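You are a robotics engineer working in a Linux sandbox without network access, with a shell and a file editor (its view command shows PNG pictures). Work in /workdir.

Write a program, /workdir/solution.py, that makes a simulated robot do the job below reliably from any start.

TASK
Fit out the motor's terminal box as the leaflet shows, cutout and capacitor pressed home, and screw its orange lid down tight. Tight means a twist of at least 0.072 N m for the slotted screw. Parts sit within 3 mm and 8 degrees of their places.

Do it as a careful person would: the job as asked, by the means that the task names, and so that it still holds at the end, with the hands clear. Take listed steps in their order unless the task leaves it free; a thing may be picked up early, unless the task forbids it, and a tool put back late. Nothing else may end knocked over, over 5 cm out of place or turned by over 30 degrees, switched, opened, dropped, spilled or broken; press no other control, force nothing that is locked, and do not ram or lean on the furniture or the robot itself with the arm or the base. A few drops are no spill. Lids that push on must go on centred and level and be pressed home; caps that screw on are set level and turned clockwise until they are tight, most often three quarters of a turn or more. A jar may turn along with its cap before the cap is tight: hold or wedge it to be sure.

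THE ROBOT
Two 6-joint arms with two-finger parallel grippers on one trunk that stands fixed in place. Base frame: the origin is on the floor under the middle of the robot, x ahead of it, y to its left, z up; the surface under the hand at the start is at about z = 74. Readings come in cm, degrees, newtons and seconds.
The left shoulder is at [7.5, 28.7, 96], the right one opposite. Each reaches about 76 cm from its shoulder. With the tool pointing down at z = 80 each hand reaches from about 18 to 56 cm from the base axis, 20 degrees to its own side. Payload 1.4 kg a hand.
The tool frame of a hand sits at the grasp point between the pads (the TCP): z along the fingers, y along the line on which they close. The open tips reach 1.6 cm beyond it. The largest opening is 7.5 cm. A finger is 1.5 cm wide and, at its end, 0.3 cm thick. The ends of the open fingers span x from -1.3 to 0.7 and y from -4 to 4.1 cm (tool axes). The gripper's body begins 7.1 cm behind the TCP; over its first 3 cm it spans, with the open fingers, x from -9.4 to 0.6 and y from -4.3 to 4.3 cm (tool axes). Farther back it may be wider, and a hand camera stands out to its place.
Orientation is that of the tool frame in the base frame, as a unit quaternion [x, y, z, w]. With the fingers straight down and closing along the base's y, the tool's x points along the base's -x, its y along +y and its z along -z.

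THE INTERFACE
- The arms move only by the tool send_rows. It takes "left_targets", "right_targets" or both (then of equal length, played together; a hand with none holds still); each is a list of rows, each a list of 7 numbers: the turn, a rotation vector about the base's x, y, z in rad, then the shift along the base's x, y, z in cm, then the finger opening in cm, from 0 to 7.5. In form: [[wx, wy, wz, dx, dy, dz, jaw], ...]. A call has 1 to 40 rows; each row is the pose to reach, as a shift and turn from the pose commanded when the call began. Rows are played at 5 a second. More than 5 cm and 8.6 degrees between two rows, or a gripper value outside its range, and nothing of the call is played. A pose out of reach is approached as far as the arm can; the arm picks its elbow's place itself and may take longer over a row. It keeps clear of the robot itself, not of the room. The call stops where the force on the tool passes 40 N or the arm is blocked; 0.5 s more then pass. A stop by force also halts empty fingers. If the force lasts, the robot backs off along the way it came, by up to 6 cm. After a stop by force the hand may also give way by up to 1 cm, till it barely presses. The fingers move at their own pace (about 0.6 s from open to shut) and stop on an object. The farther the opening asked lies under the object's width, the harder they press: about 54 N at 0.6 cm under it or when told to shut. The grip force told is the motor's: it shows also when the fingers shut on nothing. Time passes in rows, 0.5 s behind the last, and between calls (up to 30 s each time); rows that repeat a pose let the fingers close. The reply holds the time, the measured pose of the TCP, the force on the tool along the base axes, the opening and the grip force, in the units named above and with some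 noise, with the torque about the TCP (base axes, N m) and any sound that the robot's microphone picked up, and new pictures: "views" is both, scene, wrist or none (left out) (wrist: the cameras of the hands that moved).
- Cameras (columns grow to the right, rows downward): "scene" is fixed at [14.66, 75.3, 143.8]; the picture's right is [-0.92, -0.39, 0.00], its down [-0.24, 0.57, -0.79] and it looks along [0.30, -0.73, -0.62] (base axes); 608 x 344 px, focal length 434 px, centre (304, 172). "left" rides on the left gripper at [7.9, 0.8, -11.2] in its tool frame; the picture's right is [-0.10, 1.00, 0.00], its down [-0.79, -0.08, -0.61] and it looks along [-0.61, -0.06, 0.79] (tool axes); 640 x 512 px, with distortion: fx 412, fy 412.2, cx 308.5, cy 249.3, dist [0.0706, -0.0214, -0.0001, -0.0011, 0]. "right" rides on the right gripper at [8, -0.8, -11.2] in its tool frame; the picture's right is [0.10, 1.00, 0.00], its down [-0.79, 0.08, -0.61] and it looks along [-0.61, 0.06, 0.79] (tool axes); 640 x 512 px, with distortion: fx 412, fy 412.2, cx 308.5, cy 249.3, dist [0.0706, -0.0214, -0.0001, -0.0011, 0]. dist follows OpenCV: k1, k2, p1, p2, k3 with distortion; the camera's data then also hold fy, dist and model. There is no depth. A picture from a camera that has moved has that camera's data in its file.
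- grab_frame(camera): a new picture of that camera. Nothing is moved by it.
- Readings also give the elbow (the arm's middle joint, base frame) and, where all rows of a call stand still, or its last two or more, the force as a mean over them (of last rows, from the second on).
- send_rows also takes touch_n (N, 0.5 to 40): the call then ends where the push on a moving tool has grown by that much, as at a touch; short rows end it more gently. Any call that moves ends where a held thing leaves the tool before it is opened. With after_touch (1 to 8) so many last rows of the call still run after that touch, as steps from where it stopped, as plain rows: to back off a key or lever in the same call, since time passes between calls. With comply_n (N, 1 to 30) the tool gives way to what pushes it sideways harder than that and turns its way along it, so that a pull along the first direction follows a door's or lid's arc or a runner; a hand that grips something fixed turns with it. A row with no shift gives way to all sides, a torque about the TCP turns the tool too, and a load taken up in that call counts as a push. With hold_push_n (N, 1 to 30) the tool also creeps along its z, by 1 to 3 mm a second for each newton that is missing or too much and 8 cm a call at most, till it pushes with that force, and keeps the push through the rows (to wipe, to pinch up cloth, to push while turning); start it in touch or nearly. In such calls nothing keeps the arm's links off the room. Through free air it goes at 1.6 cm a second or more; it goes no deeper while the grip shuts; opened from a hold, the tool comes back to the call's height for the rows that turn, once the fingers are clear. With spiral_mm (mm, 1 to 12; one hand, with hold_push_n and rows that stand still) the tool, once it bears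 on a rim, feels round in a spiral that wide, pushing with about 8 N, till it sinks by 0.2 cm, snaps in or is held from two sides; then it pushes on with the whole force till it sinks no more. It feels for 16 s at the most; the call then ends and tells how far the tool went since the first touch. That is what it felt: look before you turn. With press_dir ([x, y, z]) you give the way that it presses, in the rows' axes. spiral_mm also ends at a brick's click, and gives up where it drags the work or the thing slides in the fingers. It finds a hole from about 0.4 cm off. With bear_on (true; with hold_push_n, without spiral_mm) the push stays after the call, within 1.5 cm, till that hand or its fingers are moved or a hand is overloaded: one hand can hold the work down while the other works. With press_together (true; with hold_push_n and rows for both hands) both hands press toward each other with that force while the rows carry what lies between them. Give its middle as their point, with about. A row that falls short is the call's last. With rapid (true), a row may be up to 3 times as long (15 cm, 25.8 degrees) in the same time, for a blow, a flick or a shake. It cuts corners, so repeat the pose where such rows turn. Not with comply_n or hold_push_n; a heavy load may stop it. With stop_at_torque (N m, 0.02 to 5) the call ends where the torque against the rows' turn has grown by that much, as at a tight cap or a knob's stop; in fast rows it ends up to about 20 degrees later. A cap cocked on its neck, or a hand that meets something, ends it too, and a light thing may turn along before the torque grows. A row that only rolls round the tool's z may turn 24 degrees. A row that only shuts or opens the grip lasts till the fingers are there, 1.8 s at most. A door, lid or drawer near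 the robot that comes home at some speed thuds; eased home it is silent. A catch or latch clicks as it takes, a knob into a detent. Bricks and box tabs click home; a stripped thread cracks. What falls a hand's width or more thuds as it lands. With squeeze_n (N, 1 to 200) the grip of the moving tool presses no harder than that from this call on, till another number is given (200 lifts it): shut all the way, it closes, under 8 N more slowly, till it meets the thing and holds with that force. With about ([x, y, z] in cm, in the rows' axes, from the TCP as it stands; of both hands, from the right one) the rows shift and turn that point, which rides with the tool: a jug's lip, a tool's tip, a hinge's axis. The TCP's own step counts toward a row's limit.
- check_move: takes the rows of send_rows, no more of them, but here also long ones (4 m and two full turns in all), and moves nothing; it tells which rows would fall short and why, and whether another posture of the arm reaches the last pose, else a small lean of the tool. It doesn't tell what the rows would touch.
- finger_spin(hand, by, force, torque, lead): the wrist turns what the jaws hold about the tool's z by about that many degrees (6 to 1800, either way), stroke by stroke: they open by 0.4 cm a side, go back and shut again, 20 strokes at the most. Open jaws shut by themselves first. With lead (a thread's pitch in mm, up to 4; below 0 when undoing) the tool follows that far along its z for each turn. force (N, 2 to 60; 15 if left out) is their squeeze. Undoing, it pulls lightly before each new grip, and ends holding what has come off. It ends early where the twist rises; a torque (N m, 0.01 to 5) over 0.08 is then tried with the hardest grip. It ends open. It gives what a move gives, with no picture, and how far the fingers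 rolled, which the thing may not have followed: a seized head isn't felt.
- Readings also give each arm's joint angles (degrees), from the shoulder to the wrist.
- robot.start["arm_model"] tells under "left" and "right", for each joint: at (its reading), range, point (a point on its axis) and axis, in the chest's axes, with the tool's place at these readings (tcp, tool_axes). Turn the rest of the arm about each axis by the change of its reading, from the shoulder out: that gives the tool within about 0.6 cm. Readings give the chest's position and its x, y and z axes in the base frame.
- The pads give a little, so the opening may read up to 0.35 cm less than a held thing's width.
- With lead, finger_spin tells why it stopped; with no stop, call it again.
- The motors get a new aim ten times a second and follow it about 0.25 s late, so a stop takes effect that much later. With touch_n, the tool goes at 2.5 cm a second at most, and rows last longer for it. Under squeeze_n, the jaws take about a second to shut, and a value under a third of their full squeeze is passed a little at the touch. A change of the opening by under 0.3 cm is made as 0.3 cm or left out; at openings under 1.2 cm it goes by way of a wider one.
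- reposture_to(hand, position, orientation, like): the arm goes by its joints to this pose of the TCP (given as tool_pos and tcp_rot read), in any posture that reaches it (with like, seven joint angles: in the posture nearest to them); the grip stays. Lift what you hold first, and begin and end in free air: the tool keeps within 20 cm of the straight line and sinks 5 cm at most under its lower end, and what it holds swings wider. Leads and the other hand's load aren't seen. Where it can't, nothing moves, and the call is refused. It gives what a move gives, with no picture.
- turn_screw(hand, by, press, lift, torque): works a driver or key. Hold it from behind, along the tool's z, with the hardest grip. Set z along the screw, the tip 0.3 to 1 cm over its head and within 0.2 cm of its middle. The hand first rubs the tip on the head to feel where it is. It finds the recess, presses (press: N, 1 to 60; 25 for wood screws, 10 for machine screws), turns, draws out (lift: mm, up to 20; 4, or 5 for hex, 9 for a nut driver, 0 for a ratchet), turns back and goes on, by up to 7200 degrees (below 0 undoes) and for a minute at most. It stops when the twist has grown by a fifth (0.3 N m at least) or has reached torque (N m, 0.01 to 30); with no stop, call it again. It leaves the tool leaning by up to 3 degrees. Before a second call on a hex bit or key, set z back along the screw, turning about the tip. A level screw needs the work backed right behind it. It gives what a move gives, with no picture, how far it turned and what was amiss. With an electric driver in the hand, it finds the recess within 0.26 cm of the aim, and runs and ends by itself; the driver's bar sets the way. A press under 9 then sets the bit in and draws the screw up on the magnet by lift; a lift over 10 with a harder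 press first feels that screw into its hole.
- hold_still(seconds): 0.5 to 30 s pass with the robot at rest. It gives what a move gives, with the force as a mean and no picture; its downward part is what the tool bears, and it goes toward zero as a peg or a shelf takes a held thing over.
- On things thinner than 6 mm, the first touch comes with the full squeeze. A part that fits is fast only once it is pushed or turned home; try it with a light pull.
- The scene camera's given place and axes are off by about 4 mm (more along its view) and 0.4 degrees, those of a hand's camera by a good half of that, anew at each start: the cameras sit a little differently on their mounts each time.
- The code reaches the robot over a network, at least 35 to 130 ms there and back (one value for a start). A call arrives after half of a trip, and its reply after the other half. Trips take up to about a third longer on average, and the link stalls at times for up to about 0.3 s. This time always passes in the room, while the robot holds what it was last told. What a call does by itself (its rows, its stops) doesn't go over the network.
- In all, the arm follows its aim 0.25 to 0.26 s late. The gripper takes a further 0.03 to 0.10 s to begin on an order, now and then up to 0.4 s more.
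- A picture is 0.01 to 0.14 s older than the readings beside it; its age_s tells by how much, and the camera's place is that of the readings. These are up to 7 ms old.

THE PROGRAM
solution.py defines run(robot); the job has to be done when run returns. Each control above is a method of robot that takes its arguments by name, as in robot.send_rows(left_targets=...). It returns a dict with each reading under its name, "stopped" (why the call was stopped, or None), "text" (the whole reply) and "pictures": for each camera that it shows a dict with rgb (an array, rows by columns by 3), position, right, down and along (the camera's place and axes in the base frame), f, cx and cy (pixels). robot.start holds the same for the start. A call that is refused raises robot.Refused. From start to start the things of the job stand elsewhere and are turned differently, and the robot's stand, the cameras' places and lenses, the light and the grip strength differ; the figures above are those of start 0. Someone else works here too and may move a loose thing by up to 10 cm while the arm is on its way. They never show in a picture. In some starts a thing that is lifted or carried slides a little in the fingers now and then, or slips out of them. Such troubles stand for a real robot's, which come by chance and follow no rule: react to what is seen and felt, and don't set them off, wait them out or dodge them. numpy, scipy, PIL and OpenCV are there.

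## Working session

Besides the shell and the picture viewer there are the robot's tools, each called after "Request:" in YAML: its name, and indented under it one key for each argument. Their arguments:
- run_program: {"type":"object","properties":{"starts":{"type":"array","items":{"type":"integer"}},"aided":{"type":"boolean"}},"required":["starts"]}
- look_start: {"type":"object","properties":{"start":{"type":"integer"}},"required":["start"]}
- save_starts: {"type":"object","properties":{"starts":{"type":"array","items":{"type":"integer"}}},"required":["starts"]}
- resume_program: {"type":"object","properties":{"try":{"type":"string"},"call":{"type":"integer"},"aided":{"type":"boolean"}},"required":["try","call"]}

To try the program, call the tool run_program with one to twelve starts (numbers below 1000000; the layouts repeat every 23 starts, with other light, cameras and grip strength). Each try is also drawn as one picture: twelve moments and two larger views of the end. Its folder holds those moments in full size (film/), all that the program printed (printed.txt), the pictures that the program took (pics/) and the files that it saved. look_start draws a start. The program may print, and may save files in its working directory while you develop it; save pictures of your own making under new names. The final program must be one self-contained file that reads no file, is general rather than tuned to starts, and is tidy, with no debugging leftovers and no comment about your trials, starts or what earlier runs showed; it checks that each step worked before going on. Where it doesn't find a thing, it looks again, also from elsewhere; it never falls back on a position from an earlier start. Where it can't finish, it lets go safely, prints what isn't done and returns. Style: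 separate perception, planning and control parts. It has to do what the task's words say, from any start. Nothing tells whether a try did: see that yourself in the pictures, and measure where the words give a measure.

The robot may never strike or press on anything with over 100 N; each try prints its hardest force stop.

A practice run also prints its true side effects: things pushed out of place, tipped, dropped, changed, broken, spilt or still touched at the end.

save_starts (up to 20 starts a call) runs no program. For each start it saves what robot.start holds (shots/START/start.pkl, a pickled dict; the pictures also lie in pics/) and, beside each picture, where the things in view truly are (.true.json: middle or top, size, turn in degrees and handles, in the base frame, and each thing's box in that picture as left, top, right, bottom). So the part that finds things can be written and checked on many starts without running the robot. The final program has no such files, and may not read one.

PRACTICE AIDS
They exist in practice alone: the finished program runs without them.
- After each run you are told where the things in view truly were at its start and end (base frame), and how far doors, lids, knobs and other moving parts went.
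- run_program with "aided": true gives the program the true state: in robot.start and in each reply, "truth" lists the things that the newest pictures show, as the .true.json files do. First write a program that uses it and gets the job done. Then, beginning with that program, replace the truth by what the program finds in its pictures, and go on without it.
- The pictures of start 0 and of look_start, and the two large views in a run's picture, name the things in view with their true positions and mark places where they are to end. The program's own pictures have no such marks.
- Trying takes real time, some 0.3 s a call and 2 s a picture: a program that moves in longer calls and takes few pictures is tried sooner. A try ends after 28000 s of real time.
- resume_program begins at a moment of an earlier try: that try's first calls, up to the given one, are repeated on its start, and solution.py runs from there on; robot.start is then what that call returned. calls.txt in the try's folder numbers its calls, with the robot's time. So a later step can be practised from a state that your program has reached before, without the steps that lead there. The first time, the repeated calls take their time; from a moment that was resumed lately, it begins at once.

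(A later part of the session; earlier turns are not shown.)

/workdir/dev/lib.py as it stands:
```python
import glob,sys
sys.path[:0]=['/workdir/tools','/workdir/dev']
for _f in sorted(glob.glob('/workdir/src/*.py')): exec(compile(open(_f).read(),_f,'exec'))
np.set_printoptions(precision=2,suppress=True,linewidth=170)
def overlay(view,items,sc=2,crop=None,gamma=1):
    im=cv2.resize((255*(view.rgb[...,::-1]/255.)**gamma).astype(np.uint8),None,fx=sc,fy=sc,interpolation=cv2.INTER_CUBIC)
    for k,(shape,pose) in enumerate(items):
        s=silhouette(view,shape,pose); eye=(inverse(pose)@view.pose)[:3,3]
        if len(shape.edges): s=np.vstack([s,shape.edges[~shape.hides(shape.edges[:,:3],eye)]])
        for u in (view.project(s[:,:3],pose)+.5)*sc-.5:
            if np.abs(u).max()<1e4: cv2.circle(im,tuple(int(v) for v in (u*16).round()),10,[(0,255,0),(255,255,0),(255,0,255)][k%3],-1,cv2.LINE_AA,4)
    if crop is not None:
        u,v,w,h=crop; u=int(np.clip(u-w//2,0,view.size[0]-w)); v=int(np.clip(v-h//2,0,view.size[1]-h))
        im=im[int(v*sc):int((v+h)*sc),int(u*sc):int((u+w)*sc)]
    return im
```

```bash
cd /workdir && cat src/50_control.py src/60_job.py src/25_parts.py
```

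```text
# ======================================================================================
# Control of one arm. Poses and postures are true ones: the readings corrected by the calibration.
# ======================================================================================

PLAY, STRAIGHTEST_ELBOW = np.radians([1.1, 28.0])


class Trouble(Exception):
    """A step went wrong in a way that looking again and starting over may mend."""


class Stopped(Trouble):
    """The robot ended a call early."""


class Missing(Trouble):
    """A part was not found, or something else is wrong that starting over will not mend."""


class Hand:
    def __init__(self, robot, name):
        self.robot, self.name = robot, name
        self.told, self.arm, self.mount, self.wood = Arm(name), Arm(name), CAMERA_MOUNT[name], None
        self.snapped, self.anchored = False, True
        self.take(robot.start)
        self.command, self.lead = self.read.copy(), np.zeros(6)
        self.jaw = float(np.clip(self.opening, 0, FULL_OPENING))

    def take(self, reply):
        """Fuses the rounded joint angles and the rounded tool pose of a reply."""
        name, side = self.name, 1 if self.name == "left" else -1
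        angles = np.radians(reply[name + "_joint angles"])[[0, 1, 3, 4, 5, 6]]
        joints = (angles - (0, 0, 0, 0, np.pi / 2, 0)) * (-side, 1, 1, 1, side, side)
        tool = frame(Rotation.from_quat(reply[name + "_tcp_rot"]).as_matrix(), reply[name + "_tool_pos"])
        model = self.told.forward(joints)
        miss = np.r_[log_rot(tool[:3, :3] @ model[:3, :3].T), tool[:3, 3] - model[:3, 3], np.zeros(6)]
        scale = np.r_[[1e-3] * 3, [7e-3] * 3, [6e-4] * 6]
        rows = np.vstack([self.told.jacobian(joints), np.eye(6)]) / scale[:, None]
        self.read = joints + np.linalg.lstsq(rows, miss / scale, rcond=None)[0]
        self.opening, self.force = reply[name + "_opening"], np.array(reply[name + "_force"])
        self.reply = reply

    @property
    def posture(self):
        return self.read + self.arm.error(self.read)

    @property
    def pose(self):
        return self.arm.forward(self.posture)

    def play(self, commands, jaws, **options):
        """Plays one row for each command (joint angles as they are read)."""
        origin, tools = self.told.forward(self.command), self.told.forward(np.array(commands))
        rows = np.c_[log_rot(tools[:, :3, :3] @ origin[:3, :3].T), tools[:, :3, 3] - origin[:3, 3], jaws]
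        try:
            self.take(self.robot.send_rows(**{self.name + "_targets": rows.tolist()}, **options))
        except self.robot.Refused as refusal:
            raise Stopped(f"a move was refused ({refusal})") from refusal
        self.command, self.jaw = commands[-1], jaws[-1]
        self.snapped |= "snap" in self.reply["text"] or "click" in self.reply["text"]
        if self.reply["stopped"] or "out of reach" in self.reply["text"]:
            reason = self.reply["stopped"] or f"a pose was out of the {self.name} arm's reach"
            self.anchor()
            raise Stopped(reason)

    def anchor(self):
        """Commands the pose that is read. Rows count from the commanded pose, which a stop leaves unknown."""
        self.command, self.lead, self.anchored = self.read.copy(), np.zeros(6), False
        tool = self.told.forward(self.command)
        pose = {"position": tool[:3, 3].tolist(), "orientation": Rotation.from_matrix(tool[:3, :3]).as_quat().tolist()}
        with contextlib.suppress(self.robot.Refused):
            self.take(self.robot.reposture_to(hand=self.name, like=list(self.reply[self.name + "_joint angles"]), **pose))
            self.anchored = not self.reply["stopped"]

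    def send(self, commands, pace=1.0, **options):
        """Goes through commands, split into rows of a length that the robot takes. The elbow is kept bent, as a
        stretched arm neither keeps its course nor reads forces well."""
        rows, last = [], self.command
        for command in commands:
            command = command + max(STRAIGHTEST_ELBOW - command[2], 0) * np.array([0, -0.5, 1, -0.5, 0, 0])
            probe = self.told.forward(last + (command - last) * np.linspace(0, 1, 9)[:, None])
            length = np.linalg.norm(np.diff(probe[:, :3, 3], axis=0), axis=1).max() * 8 / 3.5
            turn = max(angle_between(probe[:-1], probe[1:]).max() * 8 / 8.0, np.degrees(np.abs(command - last).max()) / 9.0)
            count = int(max(length, turn) / pace) + 1
            rows += [last + (command - last) * k / count for k in range(1, count + 1)]
            last = command
        for first in range(0, len(rows), 20):
            self.play(rows[first : first + 20], [self.jaw] * len(rows[first : first + 20]), **options)

    def rest(self, rows=2):
        self.send([self.command] * rows)

    def follow(self, postures, pace=1.0, **options):
        self.send([q - self.arm.error(q - self.arm.offsets) + self.lead for q in postures], pace, **options)

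    def reach(self, pose, pace=0.5, **options):
        """Goes straight to a pose."""
        here = self.pose
        turn, way = log_rot(pose[:3, :3] @ here[:3, :3].T), pose[:3, 3] - here[:3, 3]
        count = int(max(np.linalg.norm(way) / 3.0, np.degrees(np.linalg.norm(turn)) / 6.0) / pace) + 1
        shares = np.arange(1, count + 1) / count
        poses = np.array([frame(exp_rot(s * turn) @ here[:3, :3], here[:3, 3] + s * way) for s in shares])
        self.follow(self.arm.solve(poses), **options)

    def settle(self, pose, tolerance=(0.08, 0.08, 0.2), tries=4, point=(0, 0, TIP_Z)):
        """Goes to a pose in free air and corrects the command till the arm has come to rest close to it."""
        goal = self.arm.solve(pose)
        for _ in range(tries):
            self.reach(pose)
            miss = (apply(pose, [point]) - apply(self.pose, [point]))[0]
            if np.all(np.abs(miss) < tolerance) and angle_between(pose, self.pose) < 1.0:
                return True
            self.lead = np.clip(self.lead + 0.7 * (goal - self.posture), -0.08, 0.08)
        return False

    def dip(self, pose, high, low):
        """Rises to one height over a pose and comes straight down to another. Every joint comes in from the same
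        side each time, so that friction and play shift the landing by the same amount."""
        line = self.arm.solve(np.array([shift(z=z) @ pose for z in np.linspace(high, low, int((high - low) / 0.25) + 2)]))
        way = (line[0] - line[-1]) / (high - low)
        aside = np.where(way > 0, 1, -1) * np.maximum(PLAY - 0.7 * np.abs(way), 0) * (1, 0.3, 0, 0, 1, 1)
        self.lead = np.zeros(6)
        self.follow([line[0], line[0] + aside, line[0] + aside, line[0] + 0.3 * aside, line[0], *line, line[-1]])

    def land(self, pose, high, low, tries=6):
        """Dips over a pose till the readings say that the tool is right above it; returns the pose commanded."""
        command = pose
        for count in range(tries):
            self.dip(command, high, low)
            miss = twist(inverse(self.pose) @ shift(z=low) @ pose)
            if np.linalg.norm(miss * (6, 6, 6, 1, 1, 0.4)) < 0.05 + 0.015 * count:
                break
            command = command @ from_twist(miss / (1 + 0.3 * count))
        return command

    def bear(self, pose, point, newtons, rows=2):
        """Pushes straight down at a point: each joint is commanded on by as much as it gives under that load."""
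        posture = self.arm.solve(pose)
        self.follow([posture + self.arm.give(posture, point, newtons)] * rows, 0.5)

    def ease(self):
        """Takes back whatever the arm presses with."""
        self.lead = np.zeros(6)
        self.follow([self.posture], 0.5)

    def set_jaw(self, opening, squeeze=200):
        self.jaw = float(np.clip(opening, 0, FULL_OPENING))
        self.send([self.command], squeeze_n=squeeze)

    def look(self):
        view = View(self.robot.grab_frame(camera=self.name)["pictures"][self.name])
        view.read = self.told.solve(view.pose @ inverse(CAMERA_MOUNT[self.name]))
        view.hand, view.opening = self.name, self.opening
        return self.place(view)

    def place(self, view):
        """Gives one of this hand's views the camera pose that the present calibration implies."""
        view.tool = self.arm.forward(view.read + self.arm.error(view.read))
        view.pose, view.wood = view.tool @ self.mount, self.wood
        view.blind = view.paint(finger_shape(view.opening, np.vstack([FINGER, FINGER_ROOT[1:]])), view.tool, 3)
        view.blind[BODY_ROW:] = True
        return view


# ======================================================================================
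# The job.
# ======================================================================================

PARKED = {"left": np.radians([50, -25, 105, 70, 0, 0]), "right": np.radians([-50, -25, 105, 70, 0, 0])}
ABOVE_ALL = TABLE_Z + 22
HARDEST_PRESS, TIGHT_TORQUE, STROKE_PRESS = 37, 0.12, 0.25


class Workcell:
    """The two arms and all that is known about the bench; moves the arms through free air and looks."""

    def __init__(self, robot):
        self.robot, self.rng = robot, np.random.default_rng(0)
        self.hands = {name: Hand(robot, name) for name in HANDS}
        self.usable, self.out = list(self.hands.values()), list(self.hands.values())
        self.box, self.clutter, self.scene = None, None, None
        self.loose, self.placed, self.views, self.sightings = [], [], [], {}
        self.load, self.lost = None, []

    def space(self, hand, without=None, planned=True):
        """The room for a hand, with the other arm parked or, if not planned ahead, where it is."""
        other = next(h for h in self.hands.values() if h is not hand)
        things = arm_obstacles(other.arm, PARKED[other.name] if planned else other.posture, FULL_OPENING)
        if self.box is not None:
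            things += motor_obstacles(self.box)
        if self.clutter is None:
            return Space(hand.arm, things, ABOVE_ALL)
        things += [o for part, seat in self.placed for o in part_obstacles(part, self.box @ seat)]
        things += [o for thing in self.loose if thing is not without for o in part_obstacles(thing.part, thing.pose)]
        return Space(hand.arm, things + [self.clutter])

    def drive(self, hand, posture):
        if not hand.anchored:
            hand.anchor()
        balls = hand_balls(hand.name, max(hand.jaw, hand.opening))
        if self.load and self.load.hand is hand:
            balls = np.vstack([balls, carried_balls(self.load.part, self.load.grip)])
        path = plan_path(self.space(hand, planned=False), hand.posture, posture, balls, self.rng)
        if path is None:
            raise Trouble(f"no free path for the {hand.name} arm")
        hand.lead = np.zeros(6)
        hand.follow([*path[1:], posture, posture, posture])

    def park(self, hand):
        if hand in self.out:
            self.drive(hand, PARKED[hand.name])
            self.out.remove(hand)

    def travel(self, hand, posture):
        """Moves a hand to a posture, with the other one out of the way."""
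        for other in [h for h in self.out if h is not hand]:
            self.park(other)
        self.out = [hand]
        self.drive(hand, posture)

    def visit(self, hand, postures):
        """Takes a picture from each of the postures that can be reached."""
        hand.jaw, views = FULL_OPENING, []
        for posture in tour(postures, hand.posture):
            try:
                self.travel(hand, posture)
            except Trouble:
                continue
            views.append(hand.look())
        return views

    def view_box(self, hand, count):
        space, middle = self.space(hand), self.box[:3, 3] - Z
        for distances in ((21, 32), (30, 45)):
            postures, cost = viewpoints(space, middle, distances, self.rng, 55, keep=1500)
            if len(postures) > 10:
                break
        used = [view.read for view, fit in self.sightings.items() if fit and view.hand == hand.name]
        self.views += self.visit(hand, spread_out(postures, cost, count, used))

    def calibrate(self):
        """Fits both arms' models and the box's pose to all pictures so far."""
        for hand in self.hands.values():
            own = [view for view in self.views if view.hand == hand.name]
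            if len(own) > 2:
                hand.mount = find_mount(own[-12:])
        for view in self.views:
            if view not in self.sightings:
                fit = sight_box(self.hands[view.hand].place(view))
                self.sightings[view] = fit and Fit(inverse(view.pose) @ fit.pose, fit.information)
        seen = {view: fit for view, fit in self.sightings.items() if fit}
        if not seen:
            raise Trouble("the terminal box is not where it was seen")
        poses = np.array([view.pose @ fit.pose for view, fit in seen.items()])
        apart = np.linalg.norm(poses[:, None, :3, 3] - poses[:, :3, 3], axis=2) + angle_between(poses[:, None], poses) / 3
        middle = int(apart.sum(1).argmin())
        seen = dict(item for item, near in zip(seen.items(), apart[middle] < 12) if near)
        self.box = frame(rz(heading(poses[middle, :3, 0])), (*poses[middle, :2, 3], RIM_Z))
        rows = [(view.hand, view.read, self.hands[view.hand].mount @ fit.pose, fit) for view, fit in seen.items()]
        arms, self.box, misses = calibrate(rows, self.box)
        for hand in self.hands.values():
            hand.arm = arms[hand.name]
            hand.wood = wood_colour([view for view in self.views if view.hand == hand.name], self.box)
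        for view in self.views:
            self.hands[view.hand].place(view)
        good = [row[0] for row, miss in zip(rows, misses) if miss < 6]
        self.usable = [hand for hand in self.hands.values() if good.count(hand.name) > 1]
        return misses

    def find_box(self):
        """Looks for the box with the scene camera and, if that doesn't show it, with the hands' cameras."""
        self.scene = View(self.robot.grab_frame(camera="scene")["pictures"]["scene"])
        score, pose = max((search_box(v) for v in (self.scene, View(self.robot.start["pictures"]["scene"]))), key=first)
        for bearing in (0, -35, 35, -70, 70):
            for hand in self.hands.values():
                if score > 0.45:
                    self.box = pose
                    return
                self.views += self.visit(hand, [np.radians([bearing, -15, 85, 70, 0, 0])])
                score, pose = search_box(self.views[-1])
        raise Trouble("the terminal box was not found")

    def bench_points(self, spacing=4.0, radius=44.0):
        steps = np.arange(-radius, radius + 1, spacing)
        points = np.array([(x, y, 0) for x in steps for y in steps if np.hypot(x, y) < radius])
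        points += (*self.box[:2, 3], TABLE_Z)
        reach = np.min([np.linalg.norm(points[:, :2] - base[:2], axis=1) for base in ARM_BASE.values()], 0)
        return points[(reach < 78) & (points[:, 0] > -15)]

    def lenses(self):
        return {view.hand: view for view in self.views if view.opening > FULL_OPENING - 0.5}

    def survey(self):
        for hand in self.hands.values():
            self.park(hand)
        self.find_box()
        for hand in self.hands.values():
            self.view_box(hand, 5)
        self.calibrate()
        spaces = [self.space(hand) for hand in self.usable]
        sweep = plan_sweep(spaces, self.lenses(), self.views, self.bench_points(), self.box, self.rng)
        for hand in sorted(self.usable, key=lambda h: h not in self.out):
            self.views += self.visit(hand, sweep[hand.name])
        self.calibrate()

    def map_bench(self, wanted):
        self.clutter, self.loose = Clutter(self.box), []
        self.take_stock(self.study(self.views), wanted)

    def study(self, views):
        """Enters pictures into the map, and returns the groups of spots that they show."""
        spots = []
        for view in views:
            self.clutter.carve(view)
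            spots += find_spots(view, self.box)
        self.clutter.rebuild()
        return group_spots([spot for spot in spots if self.clutter.on_top(spot.place)])

    def take_stock(self, groups, wanted):
        found = assign([g for g in groups if not any(thing.shows_as(g[0]) for thing in self.loose)], wanted, self.box)
        for thing in found:
            self.clutter.explained[thing] = self.clutter.footprint(thing.part.shape, thing.pose)
        self.clutter.rebuild()
        self.loose += found
        return found

    def look_at(self, place, distance, earlier=(), along=None, steepest=50.0, show=None):
        """A picture of a place from a side unlike those of earlier ones. If possible it is taken along a level
        direction, either way, and shows some given points past the fingers."""

        def judge(lens, cameras):
            sights = unit(place - cameras[:, :3, 3])
            cost = sum(3 * np.exp(-8 * np.sum((sights - unit(place - view.pose[:3, 3])) ** 2, 1)) for view in earlier)
            if along is not None:
                cost -= 8 * np.minimum(np.abs(sights @ along), 0.9 * np.sin(np.radians(steepest)))
            if show is not None:
                cost += 8 * np.mean(~lens.sees(lens.lens(apply(inverse(cameras), show)), 10), 1)
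            return cost

        for distances in ((distance, 1.3 * distance), (1.3 * distance, 2 * distance), (2 * distance, 2 * distance + 20)):
            options = []
            for hand in self.usable:
                own = functools.partial(judge, self.lenses()[hand.name])
                postures, cost = viewpoints(self.space(hand), place, distances, self.rng, steepest, own)
                cost += 0.01 * np.linalg.norm((postures - hand.posture) * JOINT_REACH, axis=1) + 0.4 * (hand not in self.out)
                options += [(cost[k], hand, postures[k]) for k in np.argsort(cost)[:2]]
            for _, hand, posture in sorted(options, key=first):
                seen = self.visit(hand, [posture])
                if seen:
                    return seen[0]
        raise Trouble(f"no view of {np.round(place[:2])} can be had")

    def inspect(self, thing):
        """Looks at a loose part from close by till it is clear how it lies; returns whether it is still there."""
        part, views, spots, seen = thing.part, [], [], None
        if thing.on_box():
            return True
        for _ in range(4):
            along = thing.pose[:3, 1] if part is CAPACITOR else None
            views.append(self.look_at(thing.pose[:3, 3], max(17, 3.2 * part.radius), views, along))
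            spots += [g[0] for g in self.study(views[-1:]) if thing.shows_as(g[0])]
            seen = spots and recognise(sorted(spots, key=lambda spot: -spot.clearness), part, self.box)
            if seen and seen.score > 0.6 and seen.lead > (0.1 if part is CAPACITOR else 0.03):
                break
            if not seen and len(views) > 1:
                break
        if not seen or seen.score < 0.55:
            self.lose(thing)
            return False
        thing.rest, thing.pose = seen.rest, seen.pose
        return True

    def lose(self, thing):
        self.loose.remove(thing)
        self.lost.append(thing.pose[:3, 3])
        self.clutter.explained.pop(thing, None)
        self.clutter.rebuild()

    def search(self, part):
        """Looks for a part around the place where something was lost, and then all over the bench."""
        views = []
        while self.lost:
            place = np.array([*self.lost.pop()[:2], TABLE_Z])
            for _ in range(3):
                with contextlib.suppress(Trouble):
                    views.append(self.look_at(place, 28, views))
                if self.take_stock(self.study(views), [part]):
                    return
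        sweep = plan_sweep([self.space(h) for h in self.usable], self.lenses(), views, self.bench_points(), self.box, self.rng)
        for hand in sorted(self.usable, key=lambda h: h not in self.out):
            views += self.visit(hand, sweep[hand.name])
        self.take_stock(self.study(views), [part])

    def locate(self, part):
        """A loose part of this kind that has just been seen from close by."""
        for searches in range(4):
            if searches:
                self.search(part)
            for thing in sorted((t for t in self.loose if t.part is part), key=lambda t: -t.score):
                if self.inspect(thing):
                    return thing
        raise Missing(f"no {part.name} was found")


# ======================================================================================
# The parts: how they rest, how they are held and where they belong in the box's frame.
# ======================================================================================

FLAT_RESTS = [np.eye(3), ry(90), rx(90), rx(180)]


class Part:
    """A hold is (closing axis, width, points of the part that may lie between the pads); a mark is
    (point, normal, colour); areas bound the part's size in a picture, in square cm."""

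    def __init__(self, name, shape, areas, marks, rests, holds, pads, seat, turns=(0, 180), feet=0.0):
        self.name, self.shape, self.areas, self.marks, self.holds, self.pads = name, shape, areas, marks, holds, pads
        self.rests = [frame(r, (0, 0, TABLE_Z + feet - (shape.points @ r[2]).min())) for r in rests]
        self.seats = [frame(rz(turn), seat) for turn in turns]
        self.low, self.high = shape.points.min(0), shape.points.max(0)
        self.radius = np.linalg.norm(self.high - self.low) / 2

    def resting(self, rest, place, yaw):
        return frame(rz(yaw), (place[0], place[1], 0)) @ self.rests[rest]

    def yaw_range(self, rest):
        """After how many degrees about the vertical the resting part looks the same."""
        return 180 if len(self.seats) > 1 and abs(self.rests[rest][2, 2]) > 0.9 else 360


def face_marks(half, top, others, places):
    """Marks on the six faces of a brick; those along its y have several."""
    marks = [(side * half[1] * Y, side * Y, others) for side in (-1, 1)]
    for normal, colour in ((Z, top), (-Z, others), (X, others), (-X, others)):
        marks += [(normal * half + y * Y, normal, colour) for y in places]
    return marks


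def cutout_marks():
    pins = [((0, y, -1.08) + 0.17 * normal, normal, "brass") for y in (-0.5, 0.5) for normal in (X, -X, Y, -Y, -Z)]
    return face_marks((0.8, 1.0, 0.65), "white", "black", (-0.4, 0, 0.4)) + pins


def capacitor_marks():
    marks = [(1.5 * ry(turn) @ Z + y * Y, ry(turn) @ Z, "white") for turn in (-60, 0, 60) for y in (-2, 2)]
    for side, colour in ((-1, "black"), (1, "white")):
        marks += [((x, 2.9 * side, z), side * Y, colour) for x in (-0.15, 0.15) for z in (-0.6, -0.3, 0)]
    return marks


SMALL_PADS = [(-0.15, 0.75), (0.0, 1.05), (0.1, 1.3)]
BLOCK = Part("terminal block", block_shape(), (3, 14), face_marks((0.8, 1.9, 0.75), "brass", "white", (-1.5, 0, 1.5)),
             FLAT_RESTS, [(Y, 3.8, [(0, 0, 0)]), (X, 1.6, [(0, 0, 0)]), (Z, 1.5, [(0, 0, 0)])],
             SMALL_PADS, PEGS + (0, 0, 0.75))
CUTOUT = Part("thermal cutout", cutout_shape(), (1.6, 8), cutout_marks(),
              FLAT_RESTS + [ry(37)], [(Y, 2.0, [0.1 * Z, -0.2 * Z]), (X, 1.6, [0.1 * Z, -0.2 * Z])],
              SMALL_PADS, SOCKET + (0, 0, 0.65))
CAPACITOR = Part("capacitor", capacitor_shape(), (7, 30), capacitor_marks(),
                 [np.eye(3)], [(ry(roll) @ X, 2.9, [0 * Y, -0.4 * Y, 0.4 * Y]) for roll in (0, -12, 12, -24, 24, -36, 36)],
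                 [(-0.25, 0.85), (-0.2, 1.05)], CLIPS + (0, 0.24, 1.48), turns=(0,), feet=-0.08)
GROMMET = Part("grommet", grommet_shape(), (1.6, 8), face_marks((0.71, 0.7, 0.94), "black", "black", (-0.3, 0, 0.3)),
               FLAT_RESTS, [(Y, 1.4, [(0, 0, 0.1)]), (X, 2.1, [(0, 0, 0.1)])],
               SMALL_PADS, (0, BOX_WALL / 2 - BOX_Y, -0.96))
LID = Part("lid", lid_shape(), (35, 260), [],
           [np.eye(3)], [(X, 2 * HOOD_X, [(0, y, 1.9) for y in (0, -1.5, 1.5)])],
           [(-0.3, 0.5), (0.0, 1.0)], (0, 0, 0), feet=LID_LIP)
SCREW = Part("screw", screw_shape(), (0.25, 2.2), [],
             [ry(79.5)], [(Y, 0.88, [HEAD_HEIGHT / 2 * Z]), (ry(10.5) @ Z, 1.8, [-0.56 * Z])],
             [(-0.1, 1.25), (0.15, 1.25)], (0, 0, 0), turns=range(0, 360, 10))
FITTINGS = (BLOCK, CUTOUT, CAPACITOR, GROMMET)
PARTS = FITTINGS + (LID, SCREW)
CLOSED_BOX = Shape(LID.shape.solids + WALLS.solids, [LID.shape.edges, rectangle(0, 0, 0.0, 5.215, 6.415, 0.3)], 0.3)


class Seating:
    """How a part goes in. By heights above its seat: where a miss is stopped, below which it is surely in, down
    to where a trial is commanded, from where it is lowered, and down to where the fingers have room. Then the
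    push that it gets while held (N), whether it has to snap home, and how exactly it has to be set along the
    box's y, where nothing guides it."""

    def __init__(self, ledges, inside, trial, above, release=0.0, push=3.0, snaps=False, slack=np.inf):
        self.ledges, self.inside, self.trial, self.above, self.release = ledges, inside, trial, above, release
        self.push, self.snaps, self.slack = push, snaps, slack


SEATINGS = {
    BLOCK: Seating((1.1,), 0.5, 0.45, 3.2, push=6),
    CUTOUT: Seating((0.6,), 0.33, -0.05, 3.1, push=18, snaps=True),
    CAPACITOR: Seating((1.6,), 1.2, 0.75, 3.0, release=0.8, push=0, snaps=True, slack=0.1),
    GROMMET: Seating((1.9, 1.6), 1.25, 0.95, 3.0, push=9),
    LID: Seating((LID_LIP,), 0.2, -0.3, 3.0, slack=0.06),
    SCREW: Seating((SHANK_LENGTH, SHANK_LENGTH - LID_PLATE), 0.98, 0.6, 3.0, release=0.9, push=0),
}
LID_PLAY, SCREW_STANDS, SCREW_SEATED, THREAD_PITCH = 0.12, 0.56, 0.05, 0.08
SCREW_TURN = 360 * (SCREW_STANDS - SCREW_SEATED) / THREAD_PITCH
```

```bash
cd /workdir && sed -n '/^class Doubt/,$p' src/40_planning.py; cat src/35_finding.py; cat dev/full.py dev/short.py
```

```text
class Doubt:
    """Guesses at how far a held part truly is from where the pictures put it, which is least sure along the line
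    of sight. Each touch-down that is stopped makes some of them less likely."""

    def __init__(self, sight, rng, count=2500):
        self.errors = rng.normal(0, 0.04, (count, 3)) + 0.11 * rng.standard_t(3, (count, 1)) * sight
        self.weights = np.full(count, 1 / count)

    def stopped_at(self, offset, ledges):
        truly = offset + self.errors
        aside = np.linalg.norm(truly[:, :2], axis=1)
        on_ledge = sum(np.exp(-0.5 * ((truly[:, 2] - ledge) / 0.06) ** 2) for ledge in ledges)
        jammed = (truly[:, 2] < max(ledges)) & (aside < 0.2)
        self.weights *= (0.15 + ramp(aside, 0.03, 0.12)) * on_ledge + 0.08 * jammed + 0.004
        self.weights /= self.weights.sum()

    def aim(self, rng):
        """The seeming offset at which the part most likely is right over its seat."""
        tried = self.errors[rng.choice(len(self.errors), 150, p=self.weights)]
        near = np.exp(-np.sum((tried[:, None, :2] - self.errors[:, :2]) ** 2, 2) / (2 * 0.06**2)) * self.weights
        best = near[near.sum(1).argmax()]
        return -best @ self.errors / best.sum()


# ======================================================================================
# Perception: calibrating the arms, and finding the box and the parts.
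# ======================================================================================

BODY_ROW = 368
ARM_SPREAD = np.r_[np.radians([0.6, 0.6, 0.6, 3.0, 3.0, 3.0]), 0.3, 0.3, 0.2]


def find_mount(views):
    """Where the camera truly sits on its hand, from the outline of the open fingers in several pictures."""
    view = copy.copy(views[0])
    view.pose, view.blind = CAMERA_MOUNT[view.hand], np.zeros_like(view.blind)
    view.blind[330:] = True
    brightest = np.sort([v.image.mean(2) for v in views], axis=0)[-2:].mean(0)
    darkness = (-np.log(brightest + 12) / 4).astype(np.float32)
    fit = fit_shape(view, finger_shape(FULL_OPENING), np.eye(4), belief(0.15, 0.3), (16, 12, 8, 5, 3, 2, 2), darkness)
    return inverse(fit.pose) @ view.pose if fit.share > 0.6 else view.pose


def locate_box(view, guess):
    rough = fit_shape(view, BOX, guess, belief(3, 2), (16, 10, 6, 4), redness(view))
    return fit_shape(view, BOX, rough.pose, belief(3, 2), (4, 3, 2, 2))


def socket_whiteness(view, box):
    """How much less red the picture is at the white socket than at the place opposite to it."""
    places = SOCKET + [(x, y, 0) for x in (-0.5, 0.5) for y in (-0.6, 0, 0.6)]
    pixels = np.array([view.project(places * (side, side, 1), box) for side in (1, -1)])
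    blue = np.where(view.sees(pixels), sample(view.image, pixels)[..., 2], 0).mean(1)
    return (blue[0] - blue[1]) / (blue.sum() + 30)


def search_box(view):
    """The score and the pose of the best match of the box anywhere in a picture, but for a half turn."""
    red, green, blue = np.moveaxis(view.image, 2, 0)
    orange = (green - blue) / np.maximum(red - blue, 1)
    region = redness(view) * np.clip((0.3 - orange) / 0.06, 0, 1) * ~view.blind
    vote = np.where(view.blind, 0, 2 * region - 1).astype(np.float32)
    count, labels, stats, centres = cv2.connectedComponentsWithStats(grown(grown(region > 0.5, 3), -3).astype(np.uint8))
    best = (0.0, None)
    for label in range(1, count):
        place = view.on_level(centres[label], RIM_Z - 1)[0] + Z
        scale = view.focal[0] / np.linalg.norm(place - view.pose[:3, 3])
        if 25 < stats[label, cv2.CC_STAT_AREA] / scale**2 < 400 and place[0] > 10 and np.hypot(*place[:2]) < 85:
            doubt = 2 * max(np.median(orange[labels == label]) - 0.15, 0)
            for yaw in range(0, 180, 10):
                score, pose = cover_score(view, BOX, frame(rz(yaw), place), vote, int(5 * scale))
                best = max(best, (score - doubt, pose), key=first)
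    return best


def sight_box(view):
    """The box's fit in a picture that shows most of it; else None."""
    score, pose = search_box(view)
    if score < 0.4:
        return None
    fits = [locate_box(view, pose @ frame(rz(turn))) for turn in (0, 180)]
    fit = max(fits, key=lambda f: f.share + 0.3 * socket_whiteness(view, f.pose))
    return fit if fit.share > 0.6 and fit.count > 130 else None


def calibrate(sightings, box):
    """Both arms' models and the box's pose from sightings: (hand, joints read, box in the tool's frame, fit)."""
    ahead = Arm("left").solve(frame(DOWN, ARM_BASE["left"] + (30, 0, -10)))

    def corrected(name, values):
        plain = Arm(name)
        cancel = (plain.forward(ahead) - plain.forward(ahead + values[:6]))[:3, 3]
        return Arm(name, cancel + values[6:], values[:6])

    def unpack(values):
        arms = {name: corrected(name, v) for name, v in zip(HANDS, values[:18].reshape(2, 9))}
        return arms, box @ frame(rz(values[18]), (*values[19:], 0))

    floor = np.diag(np.r_[[0.003] * 3, [0.08] * 3] ** 2)
    weights = [np.linalg.cholesky(np.linalg.inv(4 * np.linalg.inv(s[3].information) + floor)).T for s in sightings]
    spread = np.r_[ARM_SPREAD, ARM_SPREAD, 20, 10, 10]

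    sagged = [(hand, read + Arm(hand).error(read), relative) for hand, read, relative, _ in sightings]

    def misses(values):
        arms, pose = unpack(values)
        seen = [arms[hand].forward(q + arms[hand].offsets) @ relative for hand, q, relative in sagged]
        return np.array([w @ twist(inverse(s) @ pose) for w, s in zip(weights, seen)])

    values, trust = np.zeros(len(spread)), np.ones((len(sightings), 1))
    for _ in range(4):
        values = least_squares(lambda v: np.r_[(trust * misses(v)).ravel(), v / spread], values, x_scale=spread).x
        miss = np.linalg.norm(misses(values), axis=1)
        trust = 1 / np.sqrt(1 + (miss[:, None] / 4) ** 4)
    return *unpack(values), miss


def turned_belief(rot, turn, place):
    """A belief given about other axes, for a thing that is turned by rot against these."""
    both = np.kron(np.eye(2), rot)
    return both.T @ belief(turn, place) @ both


def cover_score(view, shape, pose, region, reach):
    """How well the shape, moved by up to reach pixels, fills a region and no more; and the moved pose."""
    flat = view.project(shape.points, pose)
    ring = int(np.clip(np.sqrt(np.ptp(flat, axis=0).prod()) / 8, 2, 8))
    corner = np.floor(flat.min(0)).astype(int) - ring - 1
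    size = np.ceil(flat.max(0)).astype(int) + ring + 2 - corner
    if size.max() > 600:
        return -1.0, pose
    mask = np.zeros(size[::-1], np.uint8)
    for solid in shape.solids:
        fill_hull(mask, view.project(solid, pose) - corner)
    template = 2 * mask.astype(np.float32) - grown(mask, ring)
    offset = np.float32([[1, 0, reach - corner[0]], [0, 1, reach - corner[1]]])
    window = cv2.warpAffine(region, offset, tuple(int(s) for s in size + 2 * reach), flags=cv2.INTER_NEAREST)
    _, score, _, at = cv2.minMaxLoc(cv2.matchTemplate(window, template, cv2.TM_CCORR))
    here = view.project(pose[None, :3, 3])
    before, after = view.on_level(np.vstack([here, here + np.array(at) - reach]), pose[2, 3])
    return score / np.abs(template).sum(), frame(pose[:3, :3], pose[:3, 3] + after - before)
import builtins, io
LOG=open('log.txt','w',buffering=1); say=builtins.print
def logprint(*a,**k):
    k.pop('file',None); k.pop('flush',None); say(*a,file=LOG,**k)
from tracer import *
import tracer, harness
for m in (lib,tracer,harness): m.print=logprint
print=logprint
def stamp(): return f'[{S.spy.n} t={S.spy.t:.0f}]'
def near(part,p):
    t=sorted(S.spy.true(KEY[part]),key=lambda t:np.linalg.norm(np.array(t['centre'][:2])-p[:2]))
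    return t and (np.round(t[0]['centre'],1).tolist(),t[0]['tilt'],t[0]['yaw'])
after(Hand,'dip',lambda r,h,p,hi,lo:None)
def on_plan(mv,c,th,goals):
    if mv is None: return print(stamp(),'PLAN none',th.part.name,th.pose[:2,3])
    T=th.pose@mv.tool
    print(stamp(),'PLAN',th.part.name,th.pose[:2,3],'rest',th.rest,f'score {th.score:.2f}',mv.hand,'final' if mv.final else f'stop {mv.target.pose[:2,3]}',f'lean {lean(T)} cost {mv.cost:.1f}',f'ASKEW tilt {np.degrees(np.arcsin(T[2,1])):.0f} yaw {wrap(heading(T[:3,1])-heading((th.pose@inverse(mv.grip))[:3,1])):.0f} o {mv.opening:.1f}' if mv.askew else '','true',near(th.part,th.pose[:3,3]))
after(Fitter,'plan',on_plan)
def on_tips(r,v,t):
    print('  tips',None if r is None else apply(inverse(v.tool),[r[:3,3]])[0])
    save_overlay(f'{S.spy.n}_tips',v,[(t.part.shape,t.pose if r is None else r)],t.pose[:3,3],160,3)
after(lib,'find_at_fingertips',on_tips)
after(Fitter,'target',lambda r,c,mv,g:print('  grip change',tw(c.load.grip@inverse(mv.grip))[:3].round(),(c.load.grip-mv.grip)[:3,3],'goal' if r else 'NO GOAL'))
after(Fitter,'centre_capacitor',lambda r,c,s:print(stamp(),'centred'))
after(Fitter,'put_down',lambda r,c,s=None:print(stamp(),'put down',c.loose[-1].pose[:2,3]))
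after(Fitter,'press_home',lambda r,c,p,s:print(stamp(),'pressed',r))
after(Workcell,'inspect',lambda r,c,t:r or print(stamp(),'LOST',t.part.name,t.pose[:2,3],near(t.part,t.pose[:3,3])))
after(Workcell,'take_stock',lambda r,c,g,w:print(stamp(),'stock',[(t.part.name[-5:],t.pose[:2,3].round().tolist()) for t in r]))
after(Covering,'set_on',lambda r,A,t:print('  on',tw(inverse(A.site.pose@A.seat)@A.hand.pose@A.load.grip)))
after(Covering,'offset',lambda r,A:print('  lid off',r))
def on_seated(r,v,part,pose,screens):
    print(stamp(),'seated',None if r is None else tw(inverse(pose)@r),truth(part))
    save_overlay(f'{S.spy.n}_seated',v,[(part.shape,pose if r is None else r)],pose[:3,3],200,2)
after(lib,'find_seated',on_seated)
def on_side(r,v,lid):
    print(stamp(),'lid_on_box',None if r is None else tw(r),truth(LID)); save_overlay(f'{S.spy.n}_side',v,[(LID.shape,lid)]+([(WALLS,lid@inverse(r))] if r is not None else []))
after(lib,'lid_on_box',on_side)
def on_head(r,v,hole,scr):
    print(stamp(),'head',r,truth(SCREW)); save_overlay(f'{S.spy.n}_head',v,[(HEAD,hole@shift(z=r or 0))],hole[:3,3],120,3)
after(lib,'head_height',on_head)
after(Driver,'take_hold',lambda r,d:print(f' {S.spy.n} hold',d.miss(),d.hand.opening,f'{d.site.fit.share:.2f}',end=''))
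after(Driver,'stroke',lambda r,d:print(' ->',r,[(t[2],int(t[4])) for t in truth(SCREW)]))
after(lib,'plan_strokes',lambda r,*a:print(stamp(),'STROKES',r and (r[0],5*len(r[1]),lean(r[1][0]))))
after(Hand,'look',lambda v,h:setattr(v,'call',S.spy.n))
REC=open('records.pkl','wb')
def record(name):
    f=getattr(lib,name)
    def g(*a):
        b=io.BytesIO(); Light(b).dump((a,S.spy.truth)); pickle.dump((name,S.spy.n,b.getvalue()),REC); REC.flush()
        return f(*a)
    setattr(lib,name,g)
for _n in ('find_at_fingertips','lid_on_box','find_seated','head_height','find_again','fit_held'): record(_n)
TROUBLES=[]
_init=Trouble.__init__
def tinit(s,*a):
    _init(s,*a); print(stamp(),'TROUBLE',*a); TROUBLES.append(f'{S.spy.n}:{str(a[0])[:44]}')
    if hasattr(S,'view'): cv2.imwrite(f'{S.spy.n}_trouble.jpg',S.view.rgb[...,::-1])
Trouble.__init__=tinit
def checkpoint(c,spy,name):
    c.truth=[t for t in [*getattr(c,'truth',[]),*spy.all.values()] if name=='survey' or 'motor' in t['name']]
    if name!='survey': c.views=list(c.lenses().values()); c.sightings={}
    dump(c,spy,name)
def run(robot,stop=99):
    try:
        spy,c=revive(robot); out=[]; t0=time.process_time()
        for k,(name,step,needed) in enumerate(c.steps()):
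            if k<c.done or k>=stop: continue
            print(stamp(),'=====',name)
            try: step(); out.append(f'{k}:{spy.t:.0f}')
            except Trouble as e:
                out.append(f'FAIL {name}: {e}'); c.withdraw()
                if needed: break
            c.done=k+1; checkpoint(c,spy,'survey' if k==0 else f's{k}')
        c.withdraw()
    except Exception: say(traceback.format_exc(limit=-3))
    say(' '.join(out),f'cpu {time.process_time()-t0:.0f}'); say(len(TROUBLES),TROUBLES[:8]); spy.save()
from full import *
def few(self, degrees):
    self.site.sight(); self.commands = self.site.pose @ self.tools
    for _ in range(4): self.stroke()
    return True
Driver.tighten=few
_hh=lib.head_height
lib.head_height=lambda *a:(_hh(*a),0.0)[1]
```

```bash
cd /workdir && cat dev/tracer.py dev/harness.py; sed -n '/set screw 1/,/set screw 3/p' runs/064_start43/log.txt | cut -c1-200 | head -70
```

```text
from harness import *
import traceback
def tw(P): t=twist(P); return np.r_[np.degrees(t[:3]),t[3:]]
def lean(P): return int(np.degrees(np.arccos(-P[2,2]))*(1 if P[2,0]>0 else -1))
KEY={BLOCK:'block',CUTOUT:'cutout',CAPACITOR:'capac',GROMMET:'grommet',LID:'lid',SCREW:'slotted'}
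S=type('S',(),{})(); S.pics=True; S.verbose=True
def truth(part):
    m=[t for t in S.c.truth if 'motor' in t['name']][0]; B=frame(rz(m['yaw']+90),[*m['centre'][:2],88.6])@shift(0,.9,0)
    return [(*apply(inverse(B),[t['centre']])[0].round(1).tolist(),t['tilt'],wrap(t['yaw']-m['yaw'])) for t in S.spy.true(KEY[part]) if t['centre'][2]>80]
def after(owner,name,fn):
    f=getattr(owner,name)
    def g(*a,**k):
        r=f(*a,**k); fn(r,*a,**k); return r
    setattr(owner,name,g)
def keep(r,h): S.view=r
after(Hand,'look',keep)
def on_sight(r,A):
    v=S.view; f=fit_held(v,A.load.part,A.load.grip,A.site.screens())
    if S.verbose: print(f'  {S.spy.n} aim',getattr(S,'aim',0),'off',A.offset(),f'site {A.site.fit.share:.2f} part {f.share:.2f}',(inverse(v.tool)@f.pose)[[0,2],3],*truth(A.load.part)[-1:])
    if S.pics: save_overlay(f'{S.spy.n}_{KEY[A.load.part]}',v,[(A.site.shape,A.site.pose),(A.load.part.shape,v.tool@A.load.grip)],(v.tool@A.load.grip)[:3,3],200,2)
after(Approach,'sight',on_sight)
after(Doubt,'aim',lambda r,*a:setattr(S,'aim',r))
after(Hand,'bear',lambda r,h,p,pt,n,rows=2:S.verbose and rows==2 and print(f'  bear {n}',(h.pose-p)[:3,3],h.force))
def on_again(r,v,t):
    print(' again',None if r is None else tw(inverse(t.pose)@r)[2:])
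    if S.pics: save_overlay(f'{S.spy.n}_pre',v,[(t.part.shape,t.pose if r is None else r)],t.pose[:3,3],200,2)
after(lib,'find_again',on_again)
def on_pick(r,c,t,mv):
    print(f'picked {t.part.name} {mv.hand} w{mv.width} lean {lean(t.pose@mv.tool)}/{lean(mv.target.pose@mv.tool)} cost {mv.cost:.1f}',inverse(mv.tool)[:3,3],c.load.grip[:3,3],c.load.hand.opening)
    if S.pics: save_overlay(f'{S.spy.n}_held',S.view,[(t.part.shape,S.view.tool@c.load.grip)],(S.view.tool@c.load.grip)[:3,3],200,2)
after(Fitter,'pick',on_pick)
def revive(robot):
    if robot.start['time']<1: spy=Spy(robot); c=Job(spy); c.done=0
    else: spy,c=resume(robot,matching(robot)); c.__dict__.setdefault('done',1)
    c.holes=Job(spy).holes
    for k,v in Job(spy).__dict__.items(): c.__dict__.setdefault(k,v)
    S.spy,S.c=spy,c
    return spy,c
def truth(part):
    m=[t for t in [*getattr(S.c,'truth',[]),*S.spy.all.values()] if 'motor' in t['name']][-1]; B=frame(rz(m['yaw']+90),[*m['centre'][:2],88.6])@shift(0,.9,0)
    return [(*apply(inverse(B),[t['centre']])[0].round(1).tolist(),t['tilt'],wrap(t['yaw']-m['yaw'])) for t in S.spy.true(KEY[part]) if t['centre'][2]>80]
_truth=truth
def truth(part):
    try: return _truth(part)
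    except IndexError: return []
import lib, pickle, io, os, time, json
from lib import *
class Spy:
    """wraps the robot: counts calls, logs replies, keeps the truth"""
    def __init__(s,robot,n=0):
        s.r=robot; s.start=robot.start; s.n=n; s.log=[]; s.Refused=robot.Refused; s.truth=robot.start.get('truth'); s.t=robot.start.get('time',0); s.last=robot.start; s.tag=''; s.all={}
    def __getattr__(s,k):
        f=getattr(s.r,k)
        def call(**kw):
            r=f(**kw); s.n+=1
            if r.get('pictures') and 'truth' in r: s.truth=r['truth']; s.all.update({(t['name'],tuple(np.round(t['centre']))):t for t in s.truth})
            s.t=r.get('time',s.t); s.last=r
            extra=note(r)
            if extra and k!='grab_frame': print(f'  [{s.n} t={s.t}] {extra[:260]}')
            q={a:b for a,b in r.items() if a not in ('pictures','truth')}
            s.log.append((s.n,k,kw,q,s.tag))
            return r
        return call
    def save(s): pickle.dump(s.log,open('spy.pkl','wb'))
    def true(s,name): return [t for t in s.truth or [] if name in t['name']]
def note(r):
    return ' | '.join(l for l in r['text'].split('\n') if l.strip() and not any(l.startswith(p) for p in ('time:','left_','right_','chest','stops so far','left joints','right joints')))
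BYNAME={p.name:p for p in PARTS}
class P(pickle.Pickler):
    def persistent_id(s,o): return 'robot' if isinstance(o,Spy) else o.name if isinstance(o,Part) else None
def dump(obj,spy,name):
    with open(f'{name}.ck','wb') as f: P(f).dump((spy.n,obj))
    print(f'CHECKPOINT {name} call {spy.n} t={spy.t}')
def load(path,spy):
    class U(pickle.Unpickler):
        def persistent_load(s,i): return spy if i=='robot' else BYNAME[i]
    n,obj=U(open(path,'rb')).load()
    if spy: spy.n=n
    cl=getattr(obj,'clutter',None)
    if cl is not None and 'known' in cl.__dict__: cl.explained={MOTOR: cl.__dict__.pop('known')}
    return obj
def spylog(run):
    L=pickle.load(open(f'/workdir/runs/{run}/spy.pkl','rb'))
    for e in L:
        for p in e[3].get('pictures',{}).values(): p['rgb']=cv2.imdecode(p['rgb'],1)
    return L
def save_overlay(name,view,items,centre=None,size=200,sc=3):
    crop=None if centre is None else (*view.project(np.array([centre]))[0],size,size)
    cv2.imwrite(f'{name}.jpg',overlay(view,items,sc if crop else 1,crop,.65))
def true_box(spy):
    m=spy.true('motor')[0]; return frame(rz(m['yaw']+90),[*m['centre'][:2],88.6])@shift(0,.9,0)
def resume(robot,path):
    spy=Spy(robot); c=load(path,spy)
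    for h in c.hands.values(): h.take(spy.start)
    return spy,c
def checkpoints():
    import glob,re
    out=[]
    for p in sorted(glob.glob('/workdir/runs/*/printed.txt')+glob.glob('/workdir/runs/*/log.txt'),reverse=True):
        if int(p.split('/')[-2][:3])>=53:
            for name,n,t in re.findall(r'CHECKPOINT (\S+) call (\d+) t=([\d.]+)',open(p).read()):
                if os.path.exists(os.path.dirname(p)+'/'+name+'.ck'): out.append((p.split('/')[-2],name,int(n),float(t)))
    return out
def surveyed(n):
    r=[c for c in checkpoints() if c[0].endswith(f'_start{n}') and c[1]=='survey'][0]; return load(f'/workdir/runs/{r[0]}/survey.ck',None)
def matching(robot):
    for r,name,n,t in sorted(checkpoints(),key=lambda c:abs(c[3]-robot.start['time']))[:6]:
        c=load(f'/workdir/runs/{r}/{name}.ck',None)
        if all(np.allclose(h.reply[k+'_tool_pos'],robot.start[k+'_tool_pos'],atol=.4) for k,h in c.hands.items()): return f'/workdir/runs/{r}/{name}.ck'
SHAPES={'BOX':BOX,'CLOSED':CLOSED_BOX,'WALLS':WALLS,'HEAD':HEAD,**{p.name+' shape':p.shape for p in PARTS}}
class Light(pickle.Pickler):
    def persistent_id(s,o):
        if isinstance(o,Part): return ('part',o.name)
        if isinstance(o,Shape): return next((('shape',k) for k,v in SHAPES.items() if v is o),None)
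        if isinstance(o,View) and hasattr(o,'call'): return ('view',{k:v for k,v in o.__dict__.items() if k not in('rgb','blind')})
@functools.lru_cache(None)
def pic_files(run):
    calls=[int(l.split()[0]) for l in open(f'/workdir/runs/{run}/calls.txt') if 'grab_frame' in l]
    files=sorted((p for p in glob.glob(f'/workdir/runs/{run}/pics/*.png') if not os.path.basename(p).startswith('000')),key=lambda p:int(os.path.basename(p).split('_')[0]))
    return dict(zip(calls[::-1],files[::-1]))
def rebuild_view(run,d):
    v=View.__new__(View); v.__dict__.update(d); v.rgb=cv2.imread(pic_files(run)[v.call])[...,::-1].copy()
    v.blind=v.paint(finger_shape(v.opening,np.vstack([FINGER,FINGER_ROOT[1:]])),v.tool,3); v.blind[BODY_ROW:]=True
    return v
def records(run,name,calls=None):
    """(call, args, truth) of the recorded perception calls"""
    class U(pickle.Unpickler):
        def persistent_load(s,i): return BYNAME[i[1]] if i[0]=='part' else SHAPES[i[1]] if i[0]=='shape' else rebuild_view(run,i[1])
    with open(f'/workdir/runs/{run}/records.pkl','rb') as f:
        while True:
            try: k,n,blob=pickle.load(f)
            except EOFError: return
            if k==name and (calls is None or n in calls): yield (n,*U(io.BytesIO(blob)).load())
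def view_at(run,n,c,opening=7.5):
    p=pic_files(run)[n][:-3]+'json'; d=json.load(open(p)); d['rgb']=cv2.imread(p[:-4]+'png')[...,::-1]
    h=c.hands['left' if 'left' in p else 'right']; v=View(d); v.read=h.told.solve(v.pose@inverse(CAMERA_MOUNT[h.name])); v.hand,v.opening=h.name,opening
    return h.place(v)
[346 t=602] ===== set screw 1
[349 t=612] PLAN screw [38.1  -4.91] rest 0 score 0.81 left final lean -34 cost 8.9  true ([38.6, -5.2, 74.3], 80, -112.0)
 again [-0.44  0.04 -0.06 -0.5 ]
  tips [0.73 0.09 0.78]
  tips [-0.    0.08  1.3 ]
picked screw left w0.92 lean -34/45 cost 8.9 [ 0.03 -0.    1.37] [-0.04  0.01  1.35] 0.77
  grip change [0. 0. 0.] [-0.08  0.01 -0.02] goal
  363 aim [-0.06  0.01  0.05] off [-0.25  0.02  3.15] site 0.81 part 0.89 [-0.05  1.34] (-4.4, -5.6, 2.7, 3, -75.0)
  365 aim [-0.06  0.01  0.05] off [-0.04 -0.07  2.35] site 0.88 part 0.89 [-0.05  1.34] (-4.2, -5.7, 2.0, 3, -74.0)
  367 aim [-0.06  0.01  0.05] off [-0.27 -0.24  1.78] site 0.91 part 0.95 [-0.04  1.35] (-4.4, -5.8, 1.6, 3, -75.0)
  369 aim [-0.06  0.01  0.05] off [ 0.21 -0.03  1.56] site 0.89 part 0.84 [-0.05  1.34] (-3.9, -5.6, 1.3, 4, -75.0)
  371 aim [-0.01 -0.01  0.09] off [-0.12  0.01  0.88] site 0.88 part 0.86 [-0.04  1.35] (-4.3, -5.5, 0.6, 3, -75.0)
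[376 t=661] seated [ 0.34 -0.56  0.06 -0.07  0.1  -0.14] [(-4.3, -5.5, 0.4, 0, -75.0)]
CHECKPOINT s6 call 376 t=660.9
[376 t=661] ===== set screw 2
[378 t=666] PLAN screw [35.11 15.77] rest 0 score 0.81 left final lean -24 cost 9.3  true ([35.5, 16.4, 74.3], 80, 128.0)
 again [ 0.22  0.04  0.17 -0.42]
  tips [-0.02  0.17  1.22]
  tips [-0.24  0.07  1.32]
picked screw left w0.92 lean -24/55 cost 9.3 [-0.24 -0.    1.34] [-0.22  0.01  1.27] 0.77
  grip change [-0.  0. -0.] [ 0.01  0.01 -0.07] goal
  391 aim [-0.01 -0.01  0.09] off [-0.34 -0.21  2.97] site 0.91 part 0.91 [-0.49  1.66] (-4.6, 5.1, 2.7, 1, -165.0)
  393 aim [-0.01 -0.01  0.09] off [-0.08 -0.17  2.38] site 0.91 part 0.86 [-0.23  1.27] (-4.4, 5.2, 2.1, 1, -165.0)
  395 aim [-0.01 -0.01  0.09] off [ 0.09 -0.08  2.28] site 0.94 part 0.82 [-0.24  1.26] (-4.2, 5.2, 2.0, 1, -165.0)
  397 aim [-0.01 -0.01  0.09] off [0.01 0.03 1.18] site 0.91 part 0.91 [-0.25  1.26] (-4.3, 5.3, 0.8, 1, -165.0)
  403 aim [-0.01 -0.01  0.09] off [-0.02  0.22  0.77] site 0.97 part 1.00 [-0.49  1.66] (-4.3, 5.5, 0.4, 0, -163.0)
[408 t=711] seated [-0.33 -0.08 -0.04 -0.04  0.03 -0.14] [(-4.3, -5.5, 0.4, 0, -75.0), (-4.3, 5.5, 0.4, 0, -163.0)]
CHECKPOINT s7 call 408 t=711.0
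[408 t=711] ===== set screw 3
```

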